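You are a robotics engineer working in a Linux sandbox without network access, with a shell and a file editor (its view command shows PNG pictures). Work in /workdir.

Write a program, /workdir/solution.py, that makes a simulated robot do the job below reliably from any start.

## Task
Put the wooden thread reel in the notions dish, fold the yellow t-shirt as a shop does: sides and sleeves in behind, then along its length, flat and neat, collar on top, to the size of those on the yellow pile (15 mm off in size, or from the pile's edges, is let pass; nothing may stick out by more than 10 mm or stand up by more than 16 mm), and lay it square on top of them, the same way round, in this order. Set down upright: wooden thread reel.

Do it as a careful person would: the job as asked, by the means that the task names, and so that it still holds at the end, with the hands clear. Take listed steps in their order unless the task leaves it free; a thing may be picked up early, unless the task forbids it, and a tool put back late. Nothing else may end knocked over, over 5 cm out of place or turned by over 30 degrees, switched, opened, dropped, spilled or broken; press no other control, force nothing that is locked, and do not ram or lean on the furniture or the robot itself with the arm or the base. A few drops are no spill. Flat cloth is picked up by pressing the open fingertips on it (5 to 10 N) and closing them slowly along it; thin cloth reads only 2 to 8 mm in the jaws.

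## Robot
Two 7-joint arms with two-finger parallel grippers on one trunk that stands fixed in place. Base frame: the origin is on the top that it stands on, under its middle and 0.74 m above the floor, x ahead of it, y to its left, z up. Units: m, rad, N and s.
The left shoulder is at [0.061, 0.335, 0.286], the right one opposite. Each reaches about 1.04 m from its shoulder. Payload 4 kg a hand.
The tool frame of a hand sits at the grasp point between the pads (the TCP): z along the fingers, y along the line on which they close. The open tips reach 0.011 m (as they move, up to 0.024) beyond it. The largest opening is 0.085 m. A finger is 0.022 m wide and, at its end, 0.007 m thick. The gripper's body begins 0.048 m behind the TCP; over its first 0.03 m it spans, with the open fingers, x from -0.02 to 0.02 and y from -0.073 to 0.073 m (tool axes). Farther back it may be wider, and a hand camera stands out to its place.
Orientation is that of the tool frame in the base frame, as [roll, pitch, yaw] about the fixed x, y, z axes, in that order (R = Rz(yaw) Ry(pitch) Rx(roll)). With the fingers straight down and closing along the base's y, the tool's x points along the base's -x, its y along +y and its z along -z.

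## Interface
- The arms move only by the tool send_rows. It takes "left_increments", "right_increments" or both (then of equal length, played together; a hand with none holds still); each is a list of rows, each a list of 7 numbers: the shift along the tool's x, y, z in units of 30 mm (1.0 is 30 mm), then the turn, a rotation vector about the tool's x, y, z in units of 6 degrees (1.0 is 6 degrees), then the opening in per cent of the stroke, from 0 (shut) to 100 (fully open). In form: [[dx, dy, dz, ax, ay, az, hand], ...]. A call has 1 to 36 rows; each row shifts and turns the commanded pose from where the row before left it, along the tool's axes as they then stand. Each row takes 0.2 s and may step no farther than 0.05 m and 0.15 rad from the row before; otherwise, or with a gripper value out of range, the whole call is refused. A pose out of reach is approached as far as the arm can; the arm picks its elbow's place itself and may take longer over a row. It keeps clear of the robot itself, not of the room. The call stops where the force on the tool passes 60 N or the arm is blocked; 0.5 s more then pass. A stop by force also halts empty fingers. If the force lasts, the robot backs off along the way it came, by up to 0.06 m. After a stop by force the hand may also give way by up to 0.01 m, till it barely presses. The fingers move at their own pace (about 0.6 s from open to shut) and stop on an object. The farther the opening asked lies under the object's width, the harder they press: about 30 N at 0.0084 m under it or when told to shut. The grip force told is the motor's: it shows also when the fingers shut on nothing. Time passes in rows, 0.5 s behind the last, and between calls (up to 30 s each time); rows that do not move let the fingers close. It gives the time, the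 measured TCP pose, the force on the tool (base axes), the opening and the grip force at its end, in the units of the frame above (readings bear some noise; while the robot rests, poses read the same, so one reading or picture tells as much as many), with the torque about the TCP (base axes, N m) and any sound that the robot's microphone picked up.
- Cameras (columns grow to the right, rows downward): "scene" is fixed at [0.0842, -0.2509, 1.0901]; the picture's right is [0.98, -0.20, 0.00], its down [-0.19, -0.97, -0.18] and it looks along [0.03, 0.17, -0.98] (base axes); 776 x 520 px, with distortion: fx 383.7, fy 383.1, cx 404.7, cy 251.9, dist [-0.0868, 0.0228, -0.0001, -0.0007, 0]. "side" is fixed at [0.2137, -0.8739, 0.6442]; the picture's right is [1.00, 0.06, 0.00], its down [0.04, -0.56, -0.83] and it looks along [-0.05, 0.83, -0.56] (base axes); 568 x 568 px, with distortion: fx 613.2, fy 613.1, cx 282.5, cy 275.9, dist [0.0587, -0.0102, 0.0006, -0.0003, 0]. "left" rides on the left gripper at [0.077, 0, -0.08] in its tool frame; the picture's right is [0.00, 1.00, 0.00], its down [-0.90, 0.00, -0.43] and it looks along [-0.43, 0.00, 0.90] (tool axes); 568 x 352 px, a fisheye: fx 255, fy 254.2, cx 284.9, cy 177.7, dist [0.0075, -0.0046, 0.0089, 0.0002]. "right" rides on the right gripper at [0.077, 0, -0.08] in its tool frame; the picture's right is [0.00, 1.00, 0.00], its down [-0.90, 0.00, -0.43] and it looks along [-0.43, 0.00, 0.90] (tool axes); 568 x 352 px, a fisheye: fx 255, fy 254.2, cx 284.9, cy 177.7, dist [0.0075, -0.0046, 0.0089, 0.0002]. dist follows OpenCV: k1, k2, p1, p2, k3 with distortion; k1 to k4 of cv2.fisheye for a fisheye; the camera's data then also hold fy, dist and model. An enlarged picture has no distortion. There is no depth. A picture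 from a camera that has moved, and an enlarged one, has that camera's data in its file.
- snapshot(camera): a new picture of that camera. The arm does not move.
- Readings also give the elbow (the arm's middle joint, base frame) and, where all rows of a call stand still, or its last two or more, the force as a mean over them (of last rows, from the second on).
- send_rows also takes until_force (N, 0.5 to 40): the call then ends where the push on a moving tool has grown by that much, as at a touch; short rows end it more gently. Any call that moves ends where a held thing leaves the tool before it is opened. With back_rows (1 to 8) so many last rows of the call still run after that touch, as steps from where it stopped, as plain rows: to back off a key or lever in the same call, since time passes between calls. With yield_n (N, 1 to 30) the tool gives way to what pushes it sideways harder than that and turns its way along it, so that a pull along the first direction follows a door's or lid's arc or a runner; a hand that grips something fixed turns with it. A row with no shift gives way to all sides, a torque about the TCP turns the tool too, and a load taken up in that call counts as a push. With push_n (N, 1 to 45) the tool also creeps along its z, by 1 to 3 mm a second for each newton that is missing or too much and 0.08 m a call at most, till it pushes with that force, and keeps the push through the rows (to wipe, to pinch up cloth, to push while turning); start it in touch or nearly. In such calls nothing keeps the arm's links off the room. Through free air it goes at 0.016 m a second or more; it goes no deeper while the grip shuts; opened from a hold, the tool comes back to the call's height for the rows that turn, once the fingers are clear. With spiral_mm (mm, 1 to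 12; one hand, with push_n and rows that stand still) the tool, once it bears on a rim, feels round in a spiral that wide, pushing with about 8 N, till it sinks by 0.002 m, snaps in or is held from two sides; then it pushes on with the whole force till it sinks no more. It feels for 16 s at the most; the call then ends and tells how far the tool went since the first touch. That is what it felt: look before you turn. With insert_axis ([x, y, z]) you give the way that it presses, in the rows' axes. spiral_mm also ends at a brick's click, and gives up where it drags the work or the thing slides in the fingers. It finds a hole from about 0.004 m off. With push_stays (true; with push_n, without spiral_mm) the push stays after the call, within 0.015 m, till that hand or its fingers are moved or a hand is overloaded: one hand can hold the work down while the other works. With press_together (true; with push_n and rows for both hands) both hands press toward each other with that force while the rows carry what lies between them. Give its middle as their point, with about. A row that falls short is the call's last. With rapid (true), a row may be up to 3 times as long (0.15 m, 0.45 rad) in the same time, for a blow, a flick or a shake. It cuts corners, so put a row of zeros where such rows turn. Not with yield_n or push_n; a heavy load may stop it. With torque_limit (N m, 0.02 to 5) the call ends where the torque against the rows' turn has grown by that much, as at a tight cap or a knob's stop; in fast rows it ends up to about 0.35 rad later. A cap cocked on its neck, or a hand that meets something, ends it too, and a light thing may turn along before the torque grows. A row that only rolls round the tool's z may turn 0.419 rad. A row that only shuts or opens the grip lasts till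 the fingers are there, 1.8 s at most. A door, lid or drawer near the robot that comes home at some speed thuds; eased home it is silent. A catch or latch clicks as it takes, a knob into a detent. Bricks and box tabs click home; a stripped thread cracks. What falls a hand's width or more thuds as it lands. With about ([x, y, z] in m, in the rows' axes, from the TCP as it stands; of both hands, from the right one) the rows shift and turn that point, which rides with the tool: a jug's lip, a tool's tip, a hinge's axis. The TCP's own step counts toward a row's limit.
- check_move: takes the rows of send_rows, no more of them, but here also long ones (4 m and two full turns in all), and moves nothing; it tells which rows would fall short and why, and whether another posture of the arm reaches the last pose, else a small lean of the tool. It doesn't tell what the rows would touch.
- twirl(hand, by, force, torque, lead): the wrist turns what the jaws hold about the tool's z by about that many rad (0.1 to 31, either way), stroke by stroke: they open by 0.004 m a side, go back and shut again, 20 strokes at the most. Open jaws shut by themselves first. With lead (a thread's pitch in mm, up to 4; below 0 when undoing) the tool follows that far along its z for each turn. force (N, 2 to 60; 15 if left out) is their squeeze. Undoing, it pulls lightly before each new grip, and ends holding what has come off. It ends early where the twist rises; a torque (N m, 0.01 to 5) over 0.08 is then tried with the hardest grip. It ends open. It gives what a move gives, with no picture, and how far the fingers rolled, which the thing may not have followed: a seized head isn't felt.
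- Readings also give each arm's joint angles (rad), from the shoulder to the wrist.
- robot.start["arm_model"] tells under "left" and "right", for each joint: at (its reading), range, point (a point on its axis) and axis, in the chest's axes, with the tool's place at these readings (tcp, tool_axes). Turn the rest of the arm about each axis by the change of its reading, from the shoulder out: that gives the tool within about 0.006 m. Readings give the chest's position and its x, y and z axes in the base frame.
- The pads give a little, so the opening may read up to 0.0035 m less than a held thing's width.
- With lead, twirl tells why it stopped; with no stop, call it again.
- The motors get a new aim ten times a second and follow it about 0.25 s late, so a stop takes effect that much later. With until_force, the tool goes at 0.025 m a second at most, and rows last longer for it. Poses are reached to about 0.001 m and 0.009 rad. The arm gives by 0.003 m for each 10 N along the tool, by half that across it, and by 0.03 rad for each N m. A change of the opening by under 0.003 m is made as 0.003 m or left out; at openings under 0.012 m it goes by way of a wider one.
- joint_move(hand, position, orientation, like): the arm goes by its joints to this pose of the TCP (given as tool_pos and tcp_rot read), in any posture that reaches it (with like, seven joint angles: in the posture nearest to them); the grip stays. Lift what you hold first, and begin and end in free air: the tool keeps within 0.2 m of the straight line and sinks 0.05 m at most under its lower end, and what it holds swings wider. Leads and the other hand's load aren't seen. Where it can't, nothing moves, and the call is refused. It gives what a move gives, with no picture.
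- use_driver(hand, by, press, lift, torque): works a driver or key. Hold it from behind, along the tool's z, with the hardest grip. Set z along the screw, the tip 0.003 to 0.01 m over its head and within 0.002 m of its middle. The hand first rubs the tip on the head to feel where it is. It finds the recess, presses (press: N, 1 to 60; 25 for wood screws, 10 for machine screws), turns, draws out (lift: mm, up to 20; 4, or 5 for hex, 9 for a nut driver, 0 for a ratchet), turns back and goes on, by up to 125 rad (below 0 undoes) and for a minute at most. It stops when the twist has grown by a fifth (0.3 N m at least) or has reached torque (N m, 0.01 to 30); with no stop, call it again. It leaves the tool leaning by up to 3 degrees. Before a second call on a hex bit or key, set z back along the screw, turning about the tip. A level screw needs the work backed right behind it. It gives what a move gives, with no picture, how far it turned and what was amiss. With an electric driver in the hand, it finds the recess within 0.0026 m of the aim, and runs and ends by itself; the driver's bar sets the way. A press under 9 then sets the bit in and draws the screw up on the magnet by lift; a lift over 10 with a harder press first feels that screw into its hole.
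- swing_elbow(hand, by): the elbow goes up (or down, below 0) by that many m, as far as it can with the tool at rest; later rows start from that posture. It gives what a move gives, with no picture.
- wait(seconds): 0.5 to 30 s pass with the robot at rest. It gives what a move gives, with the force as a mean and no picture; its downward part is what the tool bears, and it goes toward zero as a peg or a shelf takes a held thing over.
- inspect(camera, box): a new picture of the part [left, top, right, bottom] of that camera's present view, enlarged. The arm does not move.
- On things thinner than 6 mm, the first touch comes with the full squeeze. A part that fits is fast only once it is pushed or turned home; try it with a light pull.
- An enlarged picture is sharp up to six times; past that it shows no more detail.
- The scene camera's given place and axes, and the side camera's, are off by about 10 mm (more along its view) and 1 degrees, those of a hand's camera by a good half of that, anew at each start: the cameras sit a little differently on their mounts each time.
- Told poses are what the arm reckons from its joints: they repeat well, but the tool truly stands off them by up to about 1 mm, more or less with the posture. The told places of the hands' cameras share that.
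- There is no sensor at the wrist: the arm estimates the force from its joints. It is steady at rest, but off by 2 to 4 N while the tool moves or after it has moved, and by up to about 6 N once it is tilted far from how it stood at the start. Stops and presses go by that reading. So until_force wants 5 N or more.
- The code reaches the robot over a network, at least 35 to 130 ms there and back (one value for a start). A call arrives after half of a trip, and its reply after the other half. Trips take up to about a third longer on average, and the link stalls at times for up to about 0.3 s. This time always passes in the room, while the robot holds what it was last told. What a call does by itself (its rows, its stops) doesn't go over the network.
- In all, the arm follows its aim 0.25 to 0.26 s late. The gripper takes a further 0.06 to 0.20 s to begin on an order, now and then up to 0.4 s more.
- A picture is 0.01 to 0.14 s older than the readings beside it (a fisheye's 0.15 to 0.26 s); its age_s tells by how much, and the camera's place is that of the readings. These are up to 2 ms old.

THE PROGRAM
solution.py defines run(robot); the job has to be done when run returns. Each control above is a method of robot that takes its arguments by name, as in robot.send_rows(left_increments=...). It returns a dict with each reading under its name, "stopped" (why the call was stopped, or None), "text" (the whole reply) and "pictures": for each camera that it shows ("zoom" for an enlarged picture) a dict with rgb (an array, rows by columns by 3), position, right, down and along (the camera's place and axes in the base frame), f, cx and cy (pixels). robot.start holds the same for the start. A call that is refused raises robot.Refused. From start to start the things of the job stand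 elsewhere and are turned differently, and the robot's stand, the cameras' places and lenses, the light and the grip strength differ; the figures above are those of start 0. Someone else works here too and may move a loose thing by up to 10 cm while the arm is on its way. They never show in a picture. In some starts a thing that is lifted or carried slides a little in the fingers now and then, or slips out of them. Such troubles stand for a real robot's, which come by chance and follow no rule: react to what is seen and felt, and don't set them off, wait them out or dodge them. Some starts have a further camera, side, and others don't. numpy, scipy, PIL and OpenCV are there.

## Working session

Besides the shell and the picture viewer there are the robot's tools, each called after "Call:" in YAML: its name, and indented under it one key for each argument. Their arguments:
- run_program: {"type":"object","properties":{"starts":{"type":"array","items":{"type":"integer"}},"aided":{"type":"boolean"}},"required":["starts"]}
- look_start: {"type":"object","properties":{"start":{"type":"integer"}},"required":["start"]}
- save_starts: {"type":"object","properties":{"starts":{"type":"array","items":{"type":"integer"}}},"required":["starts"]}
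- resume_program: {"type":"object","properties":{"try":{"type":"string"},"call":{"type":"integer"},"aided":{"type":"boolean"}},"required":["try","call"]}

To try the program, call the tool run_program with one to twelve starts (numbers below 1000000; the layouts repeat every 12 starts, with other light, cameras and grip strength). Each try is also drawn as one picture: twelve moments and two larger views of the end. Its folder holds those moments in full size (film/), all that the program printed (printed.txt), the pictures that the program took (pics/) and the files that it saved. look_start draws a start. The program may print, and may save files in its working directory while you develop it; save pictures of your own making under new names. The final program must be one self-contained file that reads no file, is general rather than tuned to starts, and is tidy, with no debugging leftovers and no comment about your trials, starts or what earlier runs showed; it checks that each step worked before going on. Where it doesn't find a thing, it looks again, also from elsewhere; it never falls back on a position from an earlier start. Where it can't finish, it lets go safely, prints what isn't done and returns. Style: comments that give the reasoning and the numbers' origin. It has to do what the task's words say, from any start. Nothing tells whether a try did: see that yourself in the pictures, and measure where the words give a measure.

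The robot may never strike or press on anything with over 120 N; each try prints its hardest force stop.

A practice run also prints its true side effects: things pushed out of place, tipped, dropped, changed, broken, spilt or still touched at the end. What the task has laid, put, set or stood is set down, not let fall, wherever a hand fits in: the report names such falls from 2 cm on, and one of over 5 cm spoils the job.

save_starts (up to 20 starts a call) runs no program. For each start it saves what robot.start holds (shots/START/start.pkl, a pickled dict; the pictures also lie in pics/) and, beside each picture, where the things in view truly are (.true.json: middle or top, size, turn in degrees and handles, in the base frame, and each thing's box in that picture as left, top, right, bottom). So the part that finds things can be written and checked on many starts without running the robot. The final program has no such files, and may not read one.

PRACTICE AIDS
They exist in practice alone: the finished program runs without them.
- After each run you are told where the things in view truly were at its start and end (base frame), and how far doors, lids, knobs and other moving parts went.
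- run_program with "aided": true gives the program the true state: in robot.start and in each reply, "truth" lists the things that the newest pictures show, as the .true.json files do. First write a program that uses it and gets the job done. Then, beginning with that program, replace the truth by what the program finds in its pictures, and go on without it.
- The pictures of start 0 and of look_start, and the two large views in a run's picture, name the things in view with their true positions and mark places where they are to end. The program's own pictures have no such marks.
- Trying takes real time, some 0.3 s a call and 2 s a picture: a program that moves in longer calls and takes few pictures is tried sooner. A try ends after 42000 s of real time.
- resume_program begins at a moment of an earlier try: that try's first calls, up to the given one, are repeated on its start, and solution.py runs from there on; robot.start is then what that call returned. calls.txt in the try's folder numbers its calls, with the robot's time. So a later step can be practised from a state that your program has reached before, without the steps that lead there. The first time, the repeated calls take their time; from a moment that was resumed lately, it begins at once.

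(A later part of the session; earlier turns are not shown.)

```bash
cd /workdir; sed -n 341,665p src/g_fold.py
```

```text
        end = np.array([0.14, min(self.clear_of_pile(0.05, FRONT) - 0.065, -0.12)])
        self.carry({h: Aim(at(h.aim.pos, 0.06)) for h in aims}, both(right.aim.pos[:2], 0.25, bearing(line), 0),
                   both((0.28, -0.52), 0.44, 0.8, 0.15), both((0.165, -0.53), 0.43, 0.05, 0.3), checked=True)
        LOG.side(self)  #DEV
        self.carry({**both((0.18, -0.335), 0.235, 0.05, 0.35), "speed": 0.2}, {**both(end, 0.012, 0.1, 0.15), "speed": 0.2}, checked=True)
        self.release({left: ray(1.0), right: ray(2.3)}, 0.016, 0.03)

    def side_hold(self, view, lie):
        """A point of a shoulder's seam and the hem's corner under it that both lie free, the corner
        toward the left hand (in the shirt's own frame), or None."""
        for u, side in product((0.122, 0.088, 0.155, 0.06), (1, -1)):
            own = np.array([(u * side, np.interp(u, *HALF_SHIRT[2:5].T) - 0.008), (0.132 * side, -0.385)])
            shoulder, corner = points = lie.place(own)
            beneath = np.where(lie.depth(lie.spread(own))[:, None] < 0, lie.own(points), lie.own(lie.mirrored(points)))
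            free = (outside_by(SHIRT, beneath) > 0.018) | (np.linalg.norm(beneath - own, axis=1) < 0.075)
            if (free.all() and view.miss(shoulder) < 0.022 and view.miss(corner) < 0.033
                    and points[:, 0].max() < FRONT - 0.005 and (corner - shoulder)[1] > 0.15):
                return own
        return None

    def hang_and_lay(self, span):
        """Hang the shirt in front of the table by its side, hem in the left hand, and draw it over
        the edge toward the robot. The edge smooths it, and the face that looked outward ends on top."""
        left, right = self.left, self.right
        along = ray(np.radians(100))     # a slant keeps the right hand off its own arm's foot
        out = -left_of(along)
        y = min(self.clear_of_pile(0.05, FRONT) - 0.04, -0.11)
        ends = {left: np.array([NEAR_LINE, -0.33]) + along * (y + 0.33) / along[1]}
        ends[right] = ends[left] - along * span
        self.carry({h: Aim(at(h.aim.pos, 0.04)) for h in ends},
                   {h: Aim((0.47, y - span * (h is right), 0.27), -np.pi / 2, None, UPRIGHT) for h in ends},
                   {h: Aim((0.48, y - span * (h is right), 0.09)) for h in ends})
        LOG.side(self)  #DEV
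        self.carry({**{h: Aim(at(ends[h] + out * 0.16, 0.04)) for h in ends}, "speed": 0.2},
                   {**{h: Aim(at(ends[h], 0.012), np.radians(-80)) for h in ends}, "speed": 0.15})
        self.release({h: -out for h in ends}, 0.016, 0.03)

    def lay_by_side(self, view, lie, hold):
        """Hold a shoulder and the hem's corner under it: so the shirt falls open."""
        side = np.sign(hold[1, 0])
        shoulder, out = lie.pointer(hold[0], (0.45 * side, 0.89))
        corner, corner_out = lie.pointer(hold[1], (0.7 * side, -0.7))
        top = view.edge(shoulder, out)
        if np.linalg.norm(top - shoulder) > 0.05:
            raise Mishap("the shoulder does not lie at the cloth's edge")
        hem, hem_out = view.tip(corner_out, corner)
        aims = {self.left: self.grip(self.left, hem - 0.018 * hem_out, left_of(hem_out)),
                self.right: self.grip(self.right, top - 0.017 * out, left_of(out))}
        LOG.mark(view, aims, lie)  #DEV
        self.pinch(aims, {self.left: -hem_out, self.right: -out}, 0.042)
        self.hang_and_lay(np.linalg.norm(hold[0] - hold[1]) - 0.02)

    def far_side(self, view, lie):
        """The side of the shirt that lies open and away from the robot, fit for a crease, or 0."""
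        side = np.sign(lie.across[0])
        line = lie.spread([(CREASE_TOP * side, -0.025), (CREASE_HEM * side, -0.39)])
        clear = lie.depth(line).min() > 0.06 and lie.layers(line)[1].min() > 0.015
        shown = view.miss(line[0]) < 0.045 and view.miss([line[1], lie.spread((0.12 * side, -0.39))]) < 0.028
        return side if clear and shown and line[:, 0].max() < FRONT - 0.02 and lie.up[1] < -0.8 else 0

    def lay_by_crease(self, view, lie, side):
        """Pinch up both ends of the far side's crease and lay the shirt by them. That turns the
        shirt over, and the side beyond the crease comes to lie folded on top."""
        shoulder = view.edge(lie.spread((CREASE_TOP * side, -0.06)), lie.up) - 0.02 * lie.up
        flank = view.edge(lie.spread((0, -0.35)), side * lie.across)
        hem = view.edge(flank - side * (0.137 - CREASE_HEM) * lie.across, -lie.up) + 0.014 * lie.up
        aims = {self.left: self.grip(self.left, hem, lie.across, bearing(lie.up)),
                self.right: self.grip(self.right, shoulder, lie.across, bearing(lie.up))}
        LOG.mark(view, aims, lie)  #DEV
        self.pinch(aims, {self.left: lie.up, self.right: -lie.up}, 0.04)
        self.hang_and_lay(0.338)

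    # ---- folding

    def fold_far_side(self, view, lie, side):
        """Take the far sleeve and the hem's corner, draw the shirt to the front of the table,
        and fold that side over at the pile's width from the first crease."""
        left, right = self.left, self.right
        out, along = lie.normal, left_of(lie.normal)
        corner = view.tip(out + along, lie.spread((0.13 * side, -0.38)))[0]
        points = {left: view.edge(corner - 0.018 * along - 0.03 * out, out, 0.004) - BITE * out,
                  right: view.edge(lie.spread((0.15 * side, -0.145)), out, 0.004) - BITE * out}
        widths = {left: WIDTH_HEM, right: WIDTH_ARMPIT}
        flaps = {h: (p - view.edge(p, -out, 0.02)) @ out - widths[h] - 0.003 for h, p in points.items()}
        aims = {h: self.grip(h, p + out * JAW / 2, out, bearing(-along)) for h, p in points.items()}
        LOG.mark(view, aims, lie); LOG.w('flaps', list(flaps.values()))  #DEV
        self.pinch(aims, {h: -out for h in aims}, firm=0.001)
        y = min(self.clear_of_pile(0.2, FRONT) - 0.04, -0.09)
        span = (points[left] - points[right]) @ along + 0.004
        ends = {h: np.array([0.305 + widths[h] / 2 + flaps[h], y - span * (h is right)]) for h in points}
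        # The sleeve is laid a little toward the hem, which draws the crease in at the shoulder.
        throws = {h: np.array([0.006 - 2 * flaps[h], 0.018 * (h is right)]) for h in ends}
        arc = [{**{h: Aim(at(ends[h] + throws[h] * (1 - np.cos(a)) / 2, 0.014 + 0.7 * flaps[h] * np.sin(a)))
                   for h in ends}, "speed": 0.15} for a in np.radians(np.arange(30, 181, 30))]
        self.carry({h: Aim(at(h.aim.pos, 0.015)) for h in ends},
                   {**{h: Aim(at(ends[h], 0.015), -np.pi / 2) for h in ends}, "speed": 0.12}, *arc)
        self.release({h: -X_AXIS for h in ends}, 0.031)

    def fold_length(self):
        """Take the hem's corners, draw the strip up to the pile (the left arm does not reach the
        collar where it lies), and fold the hem over onto the shoulders. The sleeves stay flat."""
        left, right = self.left, self.right
        view = self.look(0.008, 0.001)
        strip = Outline(view, Y_AXIS)
        strip.check((0.36, 0.40), (0.142, 0.19))
        out, along = strip.across, strip.up
        points = {h: view.edge(strip.side(sign, strip.top - 0.025) - sign * 0.017 * out, along, 0.004) - BITE * along
                  for h, sign in ((left, -1), (right, 1))}
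        # The cameras face away from each other, so the hands fit side by side.
        aims = {h: Aim(at(points[h] + along * JAW / 2, 0), bearing(out) - np.pi * (h is left), None, -0.05 * sign * out)
                for h, sign in ((left, -1), (right, 1))}
        LOG.mark(view, aims)  #DEV
        self.arms.must({left: Aim((0.24, 0.02, 0.2), -np.pi / 2), right: Aim((0.40, -0.2, 0.2))},
                {left: Aim((0.23, -0.06, 0.12), -np.pi, JAW, (0.05, 0))})
        self.pinch(aims, {h: -along for h in aims}, firm=0.001)
        # The strip follows the hands like a board, so they keep their places to each other.
        places = {h: strip.own(p) - (0, strip.top - BITE) for h, p in points.items()}

        def both(middle, z, tip=0.0, speed=0.15):
            return {left: Aim(at(middle + places[left], z), -np.pi, None, (0.1, -tip)),
                    right: Aim(at(middle + places[right], z), 0.0, None, (-0.1, -tip)), "speed": speed}

        fold = np.array([0.305, self.clear_of_pile(0.2, 0.4) - 0.035])
        self.carry({h: Aim(at(h.aim.pos, 0.04)) for h in places},
                   both(fold + 0.04 * Y_AXIS, 0.085), both(fold + 0.18 * Y_AXIS, 0.075),
                   both(fold + 0.14 * Y_AXIS, 0.12), both(fold + 0.01 * Y_AXIS, 0.15))
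        # From here the right camera sees where the collar has come to lie.
        view = View(self.eyes.take(right), self.pile, 0.006, 0.001, below=fold[1] - 0.09)
        collar = Outline(view, Y_AXIS, turn=False)
        shoulders = (collar.side(1, collar.bottom + 0.055) + collar.side(-1, collar.bottom + 0.055)) / 2
        LOG.view(view); LOG.w('collar', shoulders, fold)  #DEV
        if np.linalg.norm(shoulders - (fold - 0.145 * Y_AXIS)) > 0.05:
            raise Mishap("the strip did not follow the hands")
        hem = shoulders + (BITE - HEM_BEYOND - 0.055) * Y_AXIS
        places = {h: p * (1, -1) for h, p in places.items()}
        self.carry(both(hem + 0.075 * Y_AXIS, 0.09, 0.35), both(hem, 0.024, 0.4))
        self.release({h: -Y_AXIS for h in places}, 0.03)
        self.arms.must({left: Aim((0.26, -0.05, 0.2), -np.pi / 2)})

    def press_creases(self):
        """Press the side creases of the folded shirt, so that they keep their places on the way."""
        left, right = self.left, self.right
        packet = Outline(self.look(0.015, 0.001), Y_AXIS)
        packet.check((0.178, 0.222), (0.155, 0.198))
        signs = {left: 1, right: -1}

        def both(height, z, speed=1.0):
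            return {**{h: Aim(at(packet.side(s, height) - 0.009 * s * packet.across, z), bearing(packet.across), 0.03,
                              -SPLAY * s * packet.across) for h, s in signs.items()}, "speed": speed}

        heights = packet.bottom + np.array([0.052, 0.064, 0.076, 0.126, 0.138, 0.15])
        self.arms.must(both(heights[0], 0.14))
        for height in heights:
            self.arms.must(both(height, 0.04), both(height, 0.003, 0.1), both(height, 0.001), both(height, 0.04))

    def lay_on_pile(self):
        """Take the folded shirt by its fold, where the outer layer wraps all others, let it hang,
        and lay it on the pile from the collar's end outward. That turns it collar up."""
        left, right, pile = self.left, self.right, self.pile
        view = self.look(0.015, 0.001)
        packet = Outline(view, Y_AXIS)
        packet.check((0.178, 0.222), (0.155, 0.198))
        out, along = packet.across, packet.up
        points = {h: view.edge(packet.side(sign, packet.top - 0.035) - sign * 0.018 * out, along, 0.004) - FOLD_BITE * along
                  for h, sign in ((left, 1), (right, -1))}
        aims = {h: Aim(at(points[h] + along * JAW / 2, 0), bearing(out), None, -SPLAY * sign * out)
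                for h, sign in ((left, 1), (right, -1))}
        LOG.mark(view, aims)  #DEV
        self.arms.must({right: Aim(at(points[right] - 0.03 * out, 0.16), 0.0, JAW, (SPLAY, 0)),
                 left: Aim(at(points[left] + 0.05 * out, 0.14), 0.0, JAW, (-SPLAY, 0))})
        self.pinch(aims, {h: -along for h in aims}, floor=0.002, firm=0.0038)
        half = np.linalg.norm(points[left] - points[right]) / 2

        def both(middle, z, turn, tip, speed):
            e = ray(turn)
            return {left: Aim(at(middle + half * e, z), turn, None, tip * left_of(e) - 0.17 * e),
                    right: Aim(at(middle - half * e, z), turn, None, tip * left_of(e) + 0.3 * e), "speed": speed}

        start, first = (left.aim.pos + right.aim.pos)[:2] / 2, bearing(points[left] - points[right])
        last, near = bearing(pile.across), pile.place((-0.001, pile.LENGTH / 2 + 0.005))
        knee = start + along * ((near - start) @ pile.across) / (along @ pile.across)
        self.carry({h: Aim(at(h.aim.pos, 0.04)) for h in aims}, both(start, 0.10, first, 0.2, 0.18))
        # The flaps creep open while the shirt hangs free. So it is drawn through the turn with its
        # end on the table, lifted for a moment at the pile's collar end, and laid in an arc.
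        turn = [both((1 - t) ** 2 * start + 2 * t * (1 - t) * knee + t * t * near, z, first + (last - first) * part, tip, 0.2)
                for t, z, part, tip in ((0.2, 0.125, 0.15, 0.3), (0.4, 0.14, 0.38, 0.4), (0.6, 0.155, 0.65, 0.5),
                                        (0.8, 0.175, 0.92, 0.6), (0.92, 0.198, 1, 0.65), (1.02, 0.23, 1, 0.65))]
        arc = [both(near - d * pile.up, pile.TOP + z, last, tip, 0.2)
               for d, z, tip in ((0.01, 0.163, 0.65), (0.043, 0.156, 0.65), (0.076, 0.145, 0.65), (0.108, 0.126, 0.65),
                                 (0.135, 0.098, 0.7), (0.155, 0.065, 0.75), (0.167, 0.039, 0.8), (0.169, 0.02, 0.8))]
        self.carry(*turn, *arc)
        self.arms.must({**{h: Aim(h.aim.pos - at(pile.up * 0.004, 0), gap=0.022) for h in aims}, "time": 0.6},
                       {**{h: Aim(h.aim.pos + at(-pile.up * 0.035, 0.012)) for h in aims}, "speed": 0.06},
                       {h: Aim(h.aim.pos + at(-pile.up * 0.06, 0.08)) for h in aims})

    def pat(self, spots):
        """Press the laid shirt flat at these spots of the pile, with 5 to 15 N."""
        right, pile = self.right, self.pile
        self.arms.must({right: Aim(at(pile.place(spots[0]), 0.13), bearing(-pile.up), 0.03, UPRIGHT)})
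        for spot in pile.place(spots):
            self.arms.must({right: Aim(at(spot, pile.TOP + 0.045))}, {right: Aim(at(spot, pile.TOP + 0.007)), "speed": 0.1},
                           {right: Aim(at(spot, pile.TOP + 0.005))}, {right: Aim(at(spot, pile.TOP + 0.045))})

    # ---- the way from a heap to a strip

    def near_side_folded(self, lie, slack):
        """The far shoulder often keeps a small pleat, for which the fit puts the middle 5 mm nearer."""
        crease = lie.depth(lie.spread([(0, -0.03), (0, -0.39)]))
        return lie.match > 0.935 and np.abs(crease - (CREASE_TOP - 0.003, CREASE_HEM + 0.005)).max() < slack

    def spread_anew(self, view, lie):
        """Lay the shirt by a corner of the hem in the left hand and the opposite sleeve in the right."""
        right = self.right
        if lie and lie.up[0] < -0.85 and view.miss(lie.spread([(0.137, -0.39), (-0.137, -0.39)])) < 0.025:
            LOG.step('Hem')  #DEV
            return self.lay_by_hem(view, lie)
        corner = lie and self.hem_corner(view, lie)
        if np.linalg.norm(view.cloth - view.cloth.mean(0), axis=1).max() < 0.165:      # a heap: draw it out first
            LOG.step('heap')  #DEV
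            self.pinch_tips(view, {right: self.outermost(view)})
            self.trail(end=LETTING_GO)
            self.let_go(right)
        elif corner or len(self.held) == 2:     # what hung lowest between two hands is mostly a corner of the hem
            LOG.step('Vknown' if corner else 'vapex')  #DEV
            self.lay_from_hem(view, corner or self.outermost(view))
        else:
            LOG.step('trail')  #DEV
            self.lay_from_tip(view, self.outermost(view))

    def make_strip(self):
        """Work on the shirt until both sides are folded in behind. Each round begins with a look,
        and takes the shortest way on from how the shirt lies."""
        holds = 0       # rounds in a row that held the shirt by a side; too many show a hidden fold
        while self.rounds < ROUNDS:
            self.rounds += 1
            LOG.limit(self)  #DEV
            view = self.find_shirt()
            lie = fit_lie(view) if view.area > 0.048 else None
            LOG.w('lie', view.area, view.print_area, lie and (lie.match, lie.values.round(3))); LOG.lie = lie  #DEV
            lie = lie if lie and lie.match > 0.815 else None
            far, hold = (self.far_side(view, lie), self.side_hold(view, lie)) if lie and holds < 6 else (0, None)
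            holds = holds + 1 if far or hold is not None else 0
            try:
                if far and self.near_side_folded(lie, 0.011 + 0.001 * holds) and view.print_area < 2e-4:
                    LOG.step('far')  #DEV
                    return self.fold_far_side(view, lie, far)
                if far:
                    LOG.step('crease')  #DEV
                    self.lay_by_crease(view, lie, far)
                elif hold is not None:
                    LOG.step('side')  #DEV
                    self.lay_by_side(view, lie, hold)
                else:
                    self.spread_anew(view, lie)
            except Mishap as mishap:
                LOG.step(f'MISHAP {mishap}')  #DEV
                holds += 2
                self.put_down()
        raise GiveUp("the shirt could not be folded")

    def find_shirt(self):
        """A view of the shirt on the table. If there is none, it may have fallen on the pile."""
        for vantage in ((0.30, -0.55, 0.36), (0.30, -0.05, 0.38), None):
            view = self.look()
            if view.area < 0.004 and vantage:
                view = View(self.eyes.tour(self.right, [Aim(vantage)])[0], self.pile)
                if view.area < 0.004 and self.survey().median > Pile.TOP + 0.006:
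                    self.take_off()
            if view.area > 0.004:
                return view
        raise GiveUp("the shirt was not found on the table")

    # ---- on the pile

    def survey(self):
        self.arms.go({self.left: LEFT_ASIDE})
        return Stack(self.eyes.circle(self.right, self.pile), self.pile)

    def flatten(self):
        """Pat the sides, where the creases spring up, and then what still stands high. True if the
        shirt then lies as it should."""
        self.arms.must({self.left: LEFT_ASIDE})
        LOG.survey(self, 'laid')  #DEV
        spots = [(u, v) for v in (0.05, 0.01, -0.03, -0.065) for u in (-0.06, 0.06)]
        for _ in range(3):
            self.pat(spots)
            stack = self.survey()
            LOG.stack(self, stack)  #DEV
            spots = stack.peaks(Pile.TOP + 0.029)
            if not spots:
                break
        return stack.neat()

    def take_off(self):
        """Draw the shirt off the pile by a shoulder and lay it out on the table again."""
        right, pile = self.right, self.pile
        aim = self.grip(right, pile.place((-0.055, 0.06)), pile.across)
        try:
            self.arms.must({right: Aim(at(aim.pos, 0.2))})
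            self.pinch({right: aim}, {right: unit(pile.middle - aim.pos[:2])}, 0.045, pile.TOP + 0.002)
            self.carry({right: Aim(at(aim.pos, 0.3))})
            self.trail(end=LETTING_GO)
        except Mishap:
            return self.put_down()
        self.let_go(right)

    def put_down(self):
        """After a mishap, lay what is still held on the free part of the table, and open."""
        left, right = hands = self.left, self.right
        holding = [h for h in hands if self.holds(h)]
        keeper = holding[-1] if holding and max(h.aim.pos[2] for h in holding) > 0.03 else None
        others = [h for h in hands if h is not keeper]
        self.arms.go({**{h: Aim(h.aim.pos + 0.003 * UP, gap=0.04) for h in others}, "time": 0.6},
                     {h: Aim(h.aim.pos + 0.08 * UP) for h in others})
        if keeper is right:
            self.arms.go({left: LEFT_WAITS})
            self.arms.go({right: Aim(at(right.aim.pos, 0.3))}, {right: Aim((0.30, -0.12, 0.5), 0.0, None, UPRIGHT)},
                         {right: Aim((0.31, LETTING_GO, 0.06))})
        elif keeper is left:
            self.arms.go({right: Aim((0.30, -0.62, 0.3), 0.0, STROKE, UPRIGHT)})
            self.arms.go({left: Aim(at(left.aim.pos, 0.3))}, {left: Aim((0.29, -0.28, 0.42), -np.pi / 2, None, UPRIGHT)},
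                         {left: Aim((0.29, -0.12, 0.07))})
        if keeper:
            self.let_go(keeper)
```

```bash
cd /workdir; cat src/e_scene.py src/f_reel.py src/h_job.py src/z_log.py
```

```text
# --------------------------------------------------------------------------------------------
# The things on the table
# --------------------------------------------------------------------------------------------

TABLE_LOW, TABLE_HIGH = (-0.05, -0.66), (0.415, 0.43)       # the part of the top that is searched
REEL_RADIUS, REEL_HEIGHT = 0.018, 0.05
DISH_WIDTH, DISH_RIM, DISH_FLOOR = 0.10, 0.028, 0.004


class Pile:
    """The top shirt of the pile: its middle, the way from its fold to its collar, and its size."""
    WIDTH, LENGTH, TOP = 0.18, 0.199, 0.041
    PRINT = np.array([0.002, -0.0604])      # where the white print sits on it, across and up

    def __init__(self, middle, to_collar):
        self.middle, self.up = np.array(middle, float), unit(to_collar)
        self.across = -left_of(self.up)

    def place(self, own):
        return self.middle + np.asarray(own, float) @ np.array([self.across, self.up])

    def own(self, points):
        return (points - self.middle) @ np.array([self.across, self.up]).T

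    def rim(self, margin=0.0):
        corners = self.place(np.array([(1, 1), (-1, 1), (-1, -1), (1, -1)]) * [self.WIDTH / 2 + margin, self.LENGTH / 2 + margin])
        return np.linspace(corners, np.roll(corners, -1, 0), 20, endpoint=False).reshape(-1, 2)

    def box(self, margin):
        return np.array([at(p, z) for p in self.rim(margin) for z in (0, self.TOP)])


def garments(picture):
    """The pixels that show yellow cloth, with its print, and those of the print's white alone."""
    tint = yellowness(picture.rgb)
    level = cloth_level(Plan(picture, TABLE_LOW, TABLE_HIGH, 0.02, 0.003))
    yellow = cv2.morphologyEx((tint > level).astype(np.uint8), cv2.MORPH_OPEN, disc(1)) > 0
    white = (tint < 0.35 * level) & (picture.rgb.min(2) > 0.6 * np.median(picture.rgb[yellow][:, 0])) if yellow.any() else yellow
    return yellow, white


def spot_pile(picture):
    """The pile, roughly: a white print with a yellow rectangle of the right size about it."""
    yellow, white = garments(picture)
    plan = Plan(picture, TABLE_LOW, TABLE_HIGH, Pile.TOP, 0.002)
    yellow, white = (plan.warp(m.astype(np.uint8) * 255) > 127 for m in (yellow, white))
    cloth = (yellow | white).astype(np.float32)
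    best = 0.0, None
    for blob in blobs(white, 0.001 / plan.res ** 2, 0.004 / plan.res ** 2):
        for angle in np.radians(np.arange(0, 360, 3)):
            pile = Pile(plan.points(blob).mean(0), ray(angle))
            pile.middle = pile.place(-Pile.PRINT)
            inside, around = (plan.sample(m, pile.rim(margin)).mean() for m, margin in ((cloth, -0.022), (yellow, 0.012)))
            if inside > 0.85 and inside - 0.5 * around > best[0]:
                best = inside - 0.5 * around, pile
    return best[1] if best[0] > 0.7 else None


def measure_pile(pictures, rough):
    """The pile's top shirt. What is cloth in all pictures at that shirt's level gives its sides
    without the shirt beneath, and so its turn; its edges are rounded, so the print gives its place."""
    prints, common = [], True
    for picture in pictures:
        yellow, white = garments(picture)
        plan = Plan(picture, rough.middle - 0.16, rough.middle + 0.16, Pile.TOP - 0.001, 0.001)
        near = np.hypot(*(np.dstack([plan.x, plan.y]) - rough.place(Pile.PRINT)).T).T < 0.05
        white = largest((plan.warp(white.astype(np.uint8) * 255) > 127) & near)
        if white.sum() < 800:
            return None
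        prints.append(plan.points(white).mean(0))
        plan = Plan(picture, rough.middle - 0.16, rough.middle + 0.16, Pile.TOP - 0.010, 0.001)
        common = common & (plan.warp(yellow.astype(np.uint8) * 255) > 127)
    cloth, pile = plan.points(largest(common)), rough
    for _ in range(3):
        own, heights = pile.own(cloth), np.arange(-0.07, 0.061, 0.005)
        rows = [own[(np.abs(own[:, 1] - h) < 0.0025) & (np.abs(own[:, 0]) < 0.11), 0] for h in heights]
        if min(map(len, rows)) < 100:
            return None
        slope, offset = np.polyfit(heights, [(row.min() + row.max()) / 2 for row in rows], 1)
        pile = Pile(np.mean(prints, 0), pile.up + slope * pile.across)
        pile.middle = pile.place(-Pile.PRINT)
    return pile if abs(offset) < 0.008 else None


def find_dish(picture):
    """The middle of the teal dish, if all of it is in view."""
    plan = Plan(picture, TABLE_LOW, np.add(TABLE_HIGH, 0.04), DISH_RIM * 0.7, 0.0015)
    smooth = blurred(plan.rgb, 0.7)
    teal = (smooth[..., 1] > 1.15 * smooth[..., 0] + 3) & (smooth[..., 2] > 1.1 * smooth[..., 0] + 3)
    points = plan.points(largest(cv2.morphologyEx(teal.astype(np.uint8), cv2.MORPH_OPEN, disc(1))))
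    if len(points) < 1000:
        return None
    middle, size, _ = cv2.minAreaRect(points.astype(np.float32))
    return np.array(middle, float) if 0.9 * DISH_WIDTH < min(size) and max(size) < 1.35 * DISH_WIDTH else None


def find_reel(picture, floor=0.0):
    """Where the reel stands upright: a dark hole in an even wooden disc at the reel's height,
    with yellow thread under it on the side toward the camera. It wants a slanting view."""
    tint, level = yellowness(picture.rgb), cloth_level(Plan(picture, TABLE_LOW, TABLE_HIGH, 0.02, 0.003))
    plan = Plan(picture, TABLE_LOW, TABLE_HIGH, floor + REEL_HEIGHT, 0.001)
    light, top_tint = np.log(plan.rgb.mean(2) + 5), plan.warp(tint)
    hole = blurred(light, 7) - blurred(light, 2)
    peaks = (hole == cv2.dilate(hole, disc(6))) & (hole > 0.06) & (blurred(top_tint, 7) > 0.15)
    circle = ray(np.linspace(0, 2 * np.pi, 24, endpoint=False)).T

    def yellow(points):
        return (cv2.remap(tint, picture.project(points).astype(np.float32)[None], None, cv2.INTER_LINEAR) > level).mean()

    best = 0.0, None
    for point, depth in zip(plan.points(peaks), hole[peaks]):
        ring, toward = point + 0.011 * circle, unit(picture.place[:2] - point)
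        even = plan.sample(light, ring).std() < 0.08 and 0.15 < np.median(plan.sample(top_tint, ring)) < level
        thread = [at(point + 0.014 * toward + 0.006 * s * left_of(toward), floor + z) for s in (-1, 0, 1) for z in (0.012, 0.02, 0.028)]
        beside = [at(point + 0.026 * s * left_of(toward), floor + z) for s in (-1, 1) for z in (0.012, 0.028)]
        if even and yellow(thread) > 0.5 and yellow(beside) < 0.3 and depth > best[0]:
            best = depth, point
    return best[1]


class Eyes:
    """The hands' cameras."""

    def __init__(self, robot, arms):
        self.robot, self.arms = robot, arms
        self.seats = {hand: np.zeros(6) for hand in (arms.left, arms.right)}

    def take(self, hand):
        """A picture is up to 0.26 s older than the pose told with it, so the arm has to stand still."""
        self.robot.wait(seconds=0.6)
        reply = self.robot.snapshot(camera=hand.name)
        LOG.seen(reply)  #DEV
        return Picture(reply["pictures"][hand.name], self.seats[hand])

    def aim(self, target, heading, distance=0.33, slant=0.25):
        """The aim from which a hand's camera looks at a point, between picture's middle and fingers."""
        level = at(ray(heading), 0)
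        x, z = np.cos(slant) * level - np.sin(slant) * UP, -np.sin(slant) * level - np.cos(slant) * UP
        camera = target - distance * unit(z - 0.17 * x)
        return Aim(camera - 0.077 * x + (0.08 + TIPS) * z, heading, STROKE, -slant * ray(heading))

    def tour(self, hand, aims):
        pictures = []
        for aim in aims:
            self.arms.go({hand: aim})
            pictures.append(self.take(hand))
        return pictures

    def circle(self, hand, pile):
        """Pictures of the pile from three sides, two of them from straight over the corners of its
        fold. A camera stands 0.134 m aside from the point that it looks at."""
        targets = [pile.place((u, -0.105)) - 0.134 * ray(heading) for u, heading in ((-0.1, -0.45), (0.1, 0.8))]
        return self.tour(hand, [self.aim(at(target, Pile.TOP), heading)
                                for target, heading in zip(targets + [pile.middle], (-0.45, 0.8, 2.0))])

    def calibrate(self, hand, pictures):
        """Find the camera's seat from these pictures, and give them back corrected."""
        self.seats[hand] = find_seat([picture.data for picture in pictures])
        return [Picture(picture.data, self.seats[hand]) for picture in pictures]


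# --------------------------------------------------------------------------------------------
# The reel
# --------------------------------------------------------------------------------------------

class ReelStower:
    """Sets the reel upright in the dish, with the left hand."""
    GRIP = 0.028        # the fingertips' height on the reel: over the dish's rim once it stands inside
    LIFT = 0.042        # over the rim, with room for a reel that slides in the fingers
    VANTAGES = [((0.30, 0.20, 0.30), 0.0), ((0.36, 0.30, 0.26), 0.0), ((0.27, 0.12, 0.28), -0.9), ((0.30, 0.00, 0.30), 0.3)]

    def __init__(self, arms, eyes):
        self.arms, self.eyes, self.hand = arms, eyes, arms.left

    def search(self, first=0):
        """Where dish and reel are, and whether the reel stands in the dish."""
        dish = reel = None
        for pos, heading in self.VANTAGES[first:] + self.VANTAGES[:first]:
            self.arms.go({self.hand: Aim(pos, heading, STROKE, UPRIGHT)})
            picture = self.eyes.take(self.hand)
            dish = next((d for d in (find_dish(picture), dish) if d is not None), None)
            inside = find_reel(picture, DISH_FLOOR)
            if dish is not None and inside is not None and np.linalg.norm(inside - dish) < DISH_WIDTH / 2 - 0.012:
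                return dish, inside, True
            reel = next((r for r in (find_reel(picture), reel) if r is not None), None)
            if dish is not None and reel is not None:
                return dish, reel, False
        raise GiveUp("the dish was not found" if dish is None else "the reel was not found standing")

    def hold(self, point, z, slant):
        """The jaws close level, across the line to the shoulder, so a slant leaves the reel upright."""
        heading = bearing(point - self.hand.shoulder[:2])
        return Aim(at(point, z), heading, None, -slant * ray(heading))

    def slant(self, *points):
        """Near its own foot the arm has to slant the hand; the slant may not change while it carries."""
        def strain(slant):
            aims = [self.hold(p, self.GRIP + z, slant) for p in points for z in (0, self.LIFT)]
            return max(self.hand.strain(aim.pos, aim.lean[None])[0] for aim in aims)
        return min(np.radians(np.arange(15, 46, 1.0)), key=lambda slant: strain(slant) * 1e3 + slant) + 0.01

    def take_up(self, reel, dish):
        """Close in on the reel until it is found where the hand expects it, for it may get moved."""
        arms, hand = self.arms, self.hand
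        for _ in range(3):
            slant = self.slant(reel, dish)
            grip = self.hold(reel, self.GRIP, slant)
            along = hand.rotation(grip)[:, 2]
            arms.must({hand: Aim(grip.pos - 0.10 * along, grip.heading, STROKE, grip.lean)})
            seen, expected = find_reel(self.eyes.take(hand)), reel
            if seen is None:
                break
            reel = seen
            if np.linalg.norm(seen - expected) < 0.012:
                grip = self.hold(reel, self.GRIP, slant)
                arms.must({hand: Aim(grip.pos - 0.05 * along, grip.heading, 0.064, grip.lean)})
                arms.must({hand: grip}, until_force=15)
                # 6 mm under the reel's width presses with about 20 N.
                arms.must({hand: Aim(gap=0.042)}, {hand: Aim(gap=2 * REEL_RADIUS - 0.006)}, {hand: Aim(), "time": 0.4})
                self.check_held()
                return slant
        raise Mishap("the reel is no longer where it was seen")

    def check_held(self):
        if abs(self.arms.gap(self.hand) - 2 * REEL_RADIUS) > 0.004:
            raise Mishap("the reel is not in the fingers")

    def set_down(self, dish, slant):
        arms, hand = self.arms, self.hand
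        high = self.GRIP + self.LIFT
        arms.must({hand: Aim(at(hand.aim.pos, high)), "speed": 0.1})
        for _ in range(4):
            arms.must({hand: self.hold(dish, high, slant), "speed": 0.12})
            self.check_held()
            seen = find_dish(self.eyes.take(hand))
            if seen is None:        # from higher up and farther out, more of the table is in view
                arms.must({hand: self.hold(dish + 0.04 * X_AXIS, 0.22, slant), "speed": 0.12})
                seen = find_dish(self.eyes.take(hand))
                dish = dish if seen is None else seen
            elif np.linalg.norm(seen - dish) > 0.01:
                dish = seen
            else:
                break
        else:
            raise Mishap("the dish is no longer where it was seen")
        # The reel may have slid in the fingers, so the touch on the dish's floor ends the way down.
        arms.go({hand: self.hold(seen, self.GRIP + DISH_FLOOR - 0.002, slant)}, until_force=5)
        self.let_go()

    def let_go(self):
        hand = self.hand
        self.arms.go({hand: Aim(gap=max(self.arms.gap(hand) + 0.012, 0.048)), "time": 0.6},
                     {hand: Aim(hand.aim.pos - 0.09 * hand.rot[:, 2]), "speed": 0.1})

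    def run(self):
        arms, hand = self.arms, self.hand
        for attempt in range(6):
            dish, reel, stowed = self.search(attempt // 2)
            LOG.w('reel', dish, reel, stowed)  #DEV
            if stowed:
                return
            try:
                self.set_down(dish, self.take_up(reel, dish))
            except Mishap as mishap:
                LOG.step(f'MISHAP {mishap}')  #DEV
                if abs(arms.gap(hand) - 2 * REEL_RADIUS) < 0.004:     # still held: put it back on the table
                    arms.go({hand: self.hold(reel, self.GRIP + self.LIFT, np.linalg.norm(hand.aim.lean)), "speed": 0.12})
                    arms.go({hand: Aim(at(reel, self.GRIP - 0.002))}, until_force=5)
                self.let_go()
        raise GiveUp("the reel could not be set in the dish")


# --------------------------------------------------------------------------------------------
# The job
# --------------------------------------------------------------------------------------------

class Job:
    def __init__(self, robot):
        self.arms = Arms(robot)
        self.eyes = Eyes(robot, self.arms)
        self.stower, self.tailor = ReelStower(self.arms, self.eyes), Tailor(self.arms, self.eyes, None)

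    def get_ready(self):
        """Bring both arms into their working posture, and learn how their cameras sit."""
        arms, eyes, left, right = self.arms, self.eyes, self.arms.left, self.arms.right
        aims = {left: Aim((0.30, 0.20, 0.30), 0.0, STROKE, UPRIGHT), right: RIGHT_LOOKS}
        for _ in range(2):      # one arm may have to make way for the other
            aims = {hand: aim for hand, aim in aims.items() if not arms.jump(hand, aim)}
        if aims:
            arms.go(aims)
        table = np.array([0.22, 0.12, 0.0])
        eyes.calibrate(left, [eyes.take(left)] + eyes.tour(left, [eyes.aim(table, h) for h in (-1.75, -0.45, 0.95)]))

    def find_pile(self, calibrate=False):
        """Measure the pile from three sides with the right hand's camera."""
        arms, eyes, right = self.arms, self.eyes, self.arms.right
        arms.go({arms.left: LEFT_ASIDE, right: RIGHT_LOOKS})
        pictures = eyes.tour(right, [Aim((0.31, -0.40, 0.22), -1.5, STROKE, UPRIGHT), RIGHT_LOOKS]) if calibrate else []
        rough = self.tailor.pile
        for vantage in ((0.27, 0.05, 0.3), (0.27, 0.15, 0.33), (0.25, -0.1, 0.33), (0.32, 0.1, 0.36)):
            rough = rough or spot_pile(eyes.tour(right, [Aim(vantage, 0.0, STROKE, UPRIGHT)])[0])
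            if rough:
                sides = eyes.circle(right, rough)
                if calibrate:
                    sides = eyes.calibrate(right, pictures + sides)[-3:]
                pile, rough = measure_pile(sides, rough), None
                if pile:
                    LOG.w('pile', pile.middle, np.degrees(bearing(pile.up)) - 90, eyes.seats.values())  #DEV
                    self.tailor.pile = pile
                    arms.go({right: Aim((0.32, -0.1, 0.3), 0.0, STROKE, UPRIGHT)})
                    return
        raise GiveUp("the pile was not found")

    def do_shirt(self):
        """Fold the shirt and lay it on the pile; what does not come out right is begun anew."""
        tailor = self.tailor
        while True:
            try:
                tailor.make_strip()
                LOG.step('length')  #DEV
                tailor.fold_length()
                tailor.press_creases()
                self.find_pile()        # it may have been moved meanwhile
                LOG.step('pile')  #DEV
                tailor.lay_on_pile()
                if tailor.flatten():
                    return
                LOG.step('OFF')  #DEV
                tailor.take_off()
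            except Mishap as mishap:
                LOG.step(f'MISHAP {mishap}')  #DEV
                tailor.put_down()

    def run(self):
        to_do = ["put the reel in the dish", "fold the shirt and lay it on the pile"]
        try:
            self.get_ready()
            self.stower.run()
            to_do.pop(0)
            self.find_pile(calibrate=True)
            self.do_shirt()
            to_do = ["keep the reel standing in the dish"]
            self.arms.go({self.arms.right: RIGHT_LOOKS})
            self.stower.run()
        except (GiveUp, Mishap, self.arms.robot.Refused) as reason:
            print(f"Not done: {'; '.join(to_do)} ({reason}).")
            self.tailor.put_down()
        self.arms.go({self.arms.left: LEFT_WAITS, self.arms.right: RIGHT_LOOKS})


def run(robot):
    Job(robot).run()

import time as _t
class _Log:
    def __init__(s): s.t0=_t.time(); s.n=0; s.f=None
    def w(s,*a):
        with open('log.txt','a') as f: print(*a,file=f)
    def reply(s,A,what,hands):
        r=A.reply; s.w(f"[{r['clock']:.1f} r{_t.time()-s.t0:.0f}] {what} {r['stopped'] or ''}")
        for l in r['text'].split('\n'):
            if l.strip() and not l.startswith(('clock','left_','right_','chest','left joints allow','right joints allow')): s.w('    >>',l[:300])
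        for h in hands:
            n=h.name; s.w(f"    {n[0].upper()} {np.round(r[n+'_tool_pos'],3).tolist()} F{r[n+'_force']} gap {r[n+'_finger_gap']*1000:.1f} gf {r[n+'_grasp_force']} q{np.round(r[n+'_joint angles'],2).tolist()}")
    def truth(s,r,name='yellow t-shirt'):
        for t in (r.get('truth') or []):
            if t.get('name')==name: return t
    def img(s,name,im):
        s.n+=1; cv2.imwrite(f'd{s.n:02d}_{name}.jpg',np.ascontiguousarray(im[:,:,::-1]) if im.ndim==3 else im,[1,92])
LOG=_Log()
_W=(255,255,255)
_DENSE=np.vstack([np.linspace(a,b,20) for a,b in zip(SHIRT,np.roll(SHIRT,-1,0))])
def _seen(r):
    t=LOG.truth(r)
    if t: LOG.t=t; LOG.w('    T',t['own_corners'],'neck',t['neck'],'open',t['lies_open'],'top',t['top_z'],t['corners'])
def _draw(view,pts=(),lie=None):
    plan=view.plan; im=plan.rgb.copy()
    c,_=cv2.findContours(view.mask.astype(np.uint8),cv2.RETR_LIST,cv2.CHAIN_APPROX_NONE); cv2.drawContours(im,c,-1,(0,90,255),1)
    if lie is not None: cv2.polylines(im,[np.round(plan.pixel(lie.place(_DENSE))).astype(np.int32)],True,(255,0,255),1)
    marks=[(p,_W) for p in pts]
    if LOG.t: marks+=list(zip(LOG.t['own_corners']+[LOG.t['neck']],[(255,0,0),(255,0,255),(0,160,0),(0,255,255),(0,0,0)]))
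    for p,col in marks: cv2.circle(im,tuple(int(round(v)) for v in plan.pixel(p)),3,col,1)
    return im[::-1,::-1]
def _view(view): LOG.img('v',_draw(view))
def _mark(view,aims,lie=None): LOG.n-=1; LOG.img('v',_draw(view,[a.pos for a in aims.values()],lie))
def _step(t): LOG.steps.append(t[:60]); LOG.w('STEP',t)
def _side(T):
    if LOG.zoom: LOG.w('    T ZOOM'); LOG.seen(T.arms.robot.inspect(camera='side',box=[60,160,460,560]))
LOG.t=None; LOG.steps=[]; LOG.zoom=False
LOG.seen,LOG.view,LOG.mark,LOG.step,LOG.side=_seen,_view,_mark,_step,_side


LOG.lie=None; LOG.until=1000
def _limit(T):
    if T.arms.reply['clock']>LOG.until: raise GiveUp('time')
def _stack(T,S,tag='pats'):
    t=LOG.t; pile=T.pile; mm=lambda p:(pile.own(np.array(p[:2]))*1000).round().astype(int).tolist()
    LOG.w('N',tag,'over',(S.overhang*1000).round(),'beyond',(S.beyond*1000).round(),'print',S.print is not None and (S.print*1000).round(),'med/top',round(S.median,4),round(S.top,4),len(S.heights),'peaks',np.round(S.peaks(Pile.TOP+0.027),3).tolist())
    if t: LOG.w('N  true',[mm(p) for p in t['own_corners']+[t['neck']]],t['top_z'],[mm(p) for p in t['corners']]); LOG.w('FULL',t)
LOG.limit,LOG.stack,LOG.survey=_limit,_stack,lambda T,tag:_stack(T,T.survey(),tag)
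```

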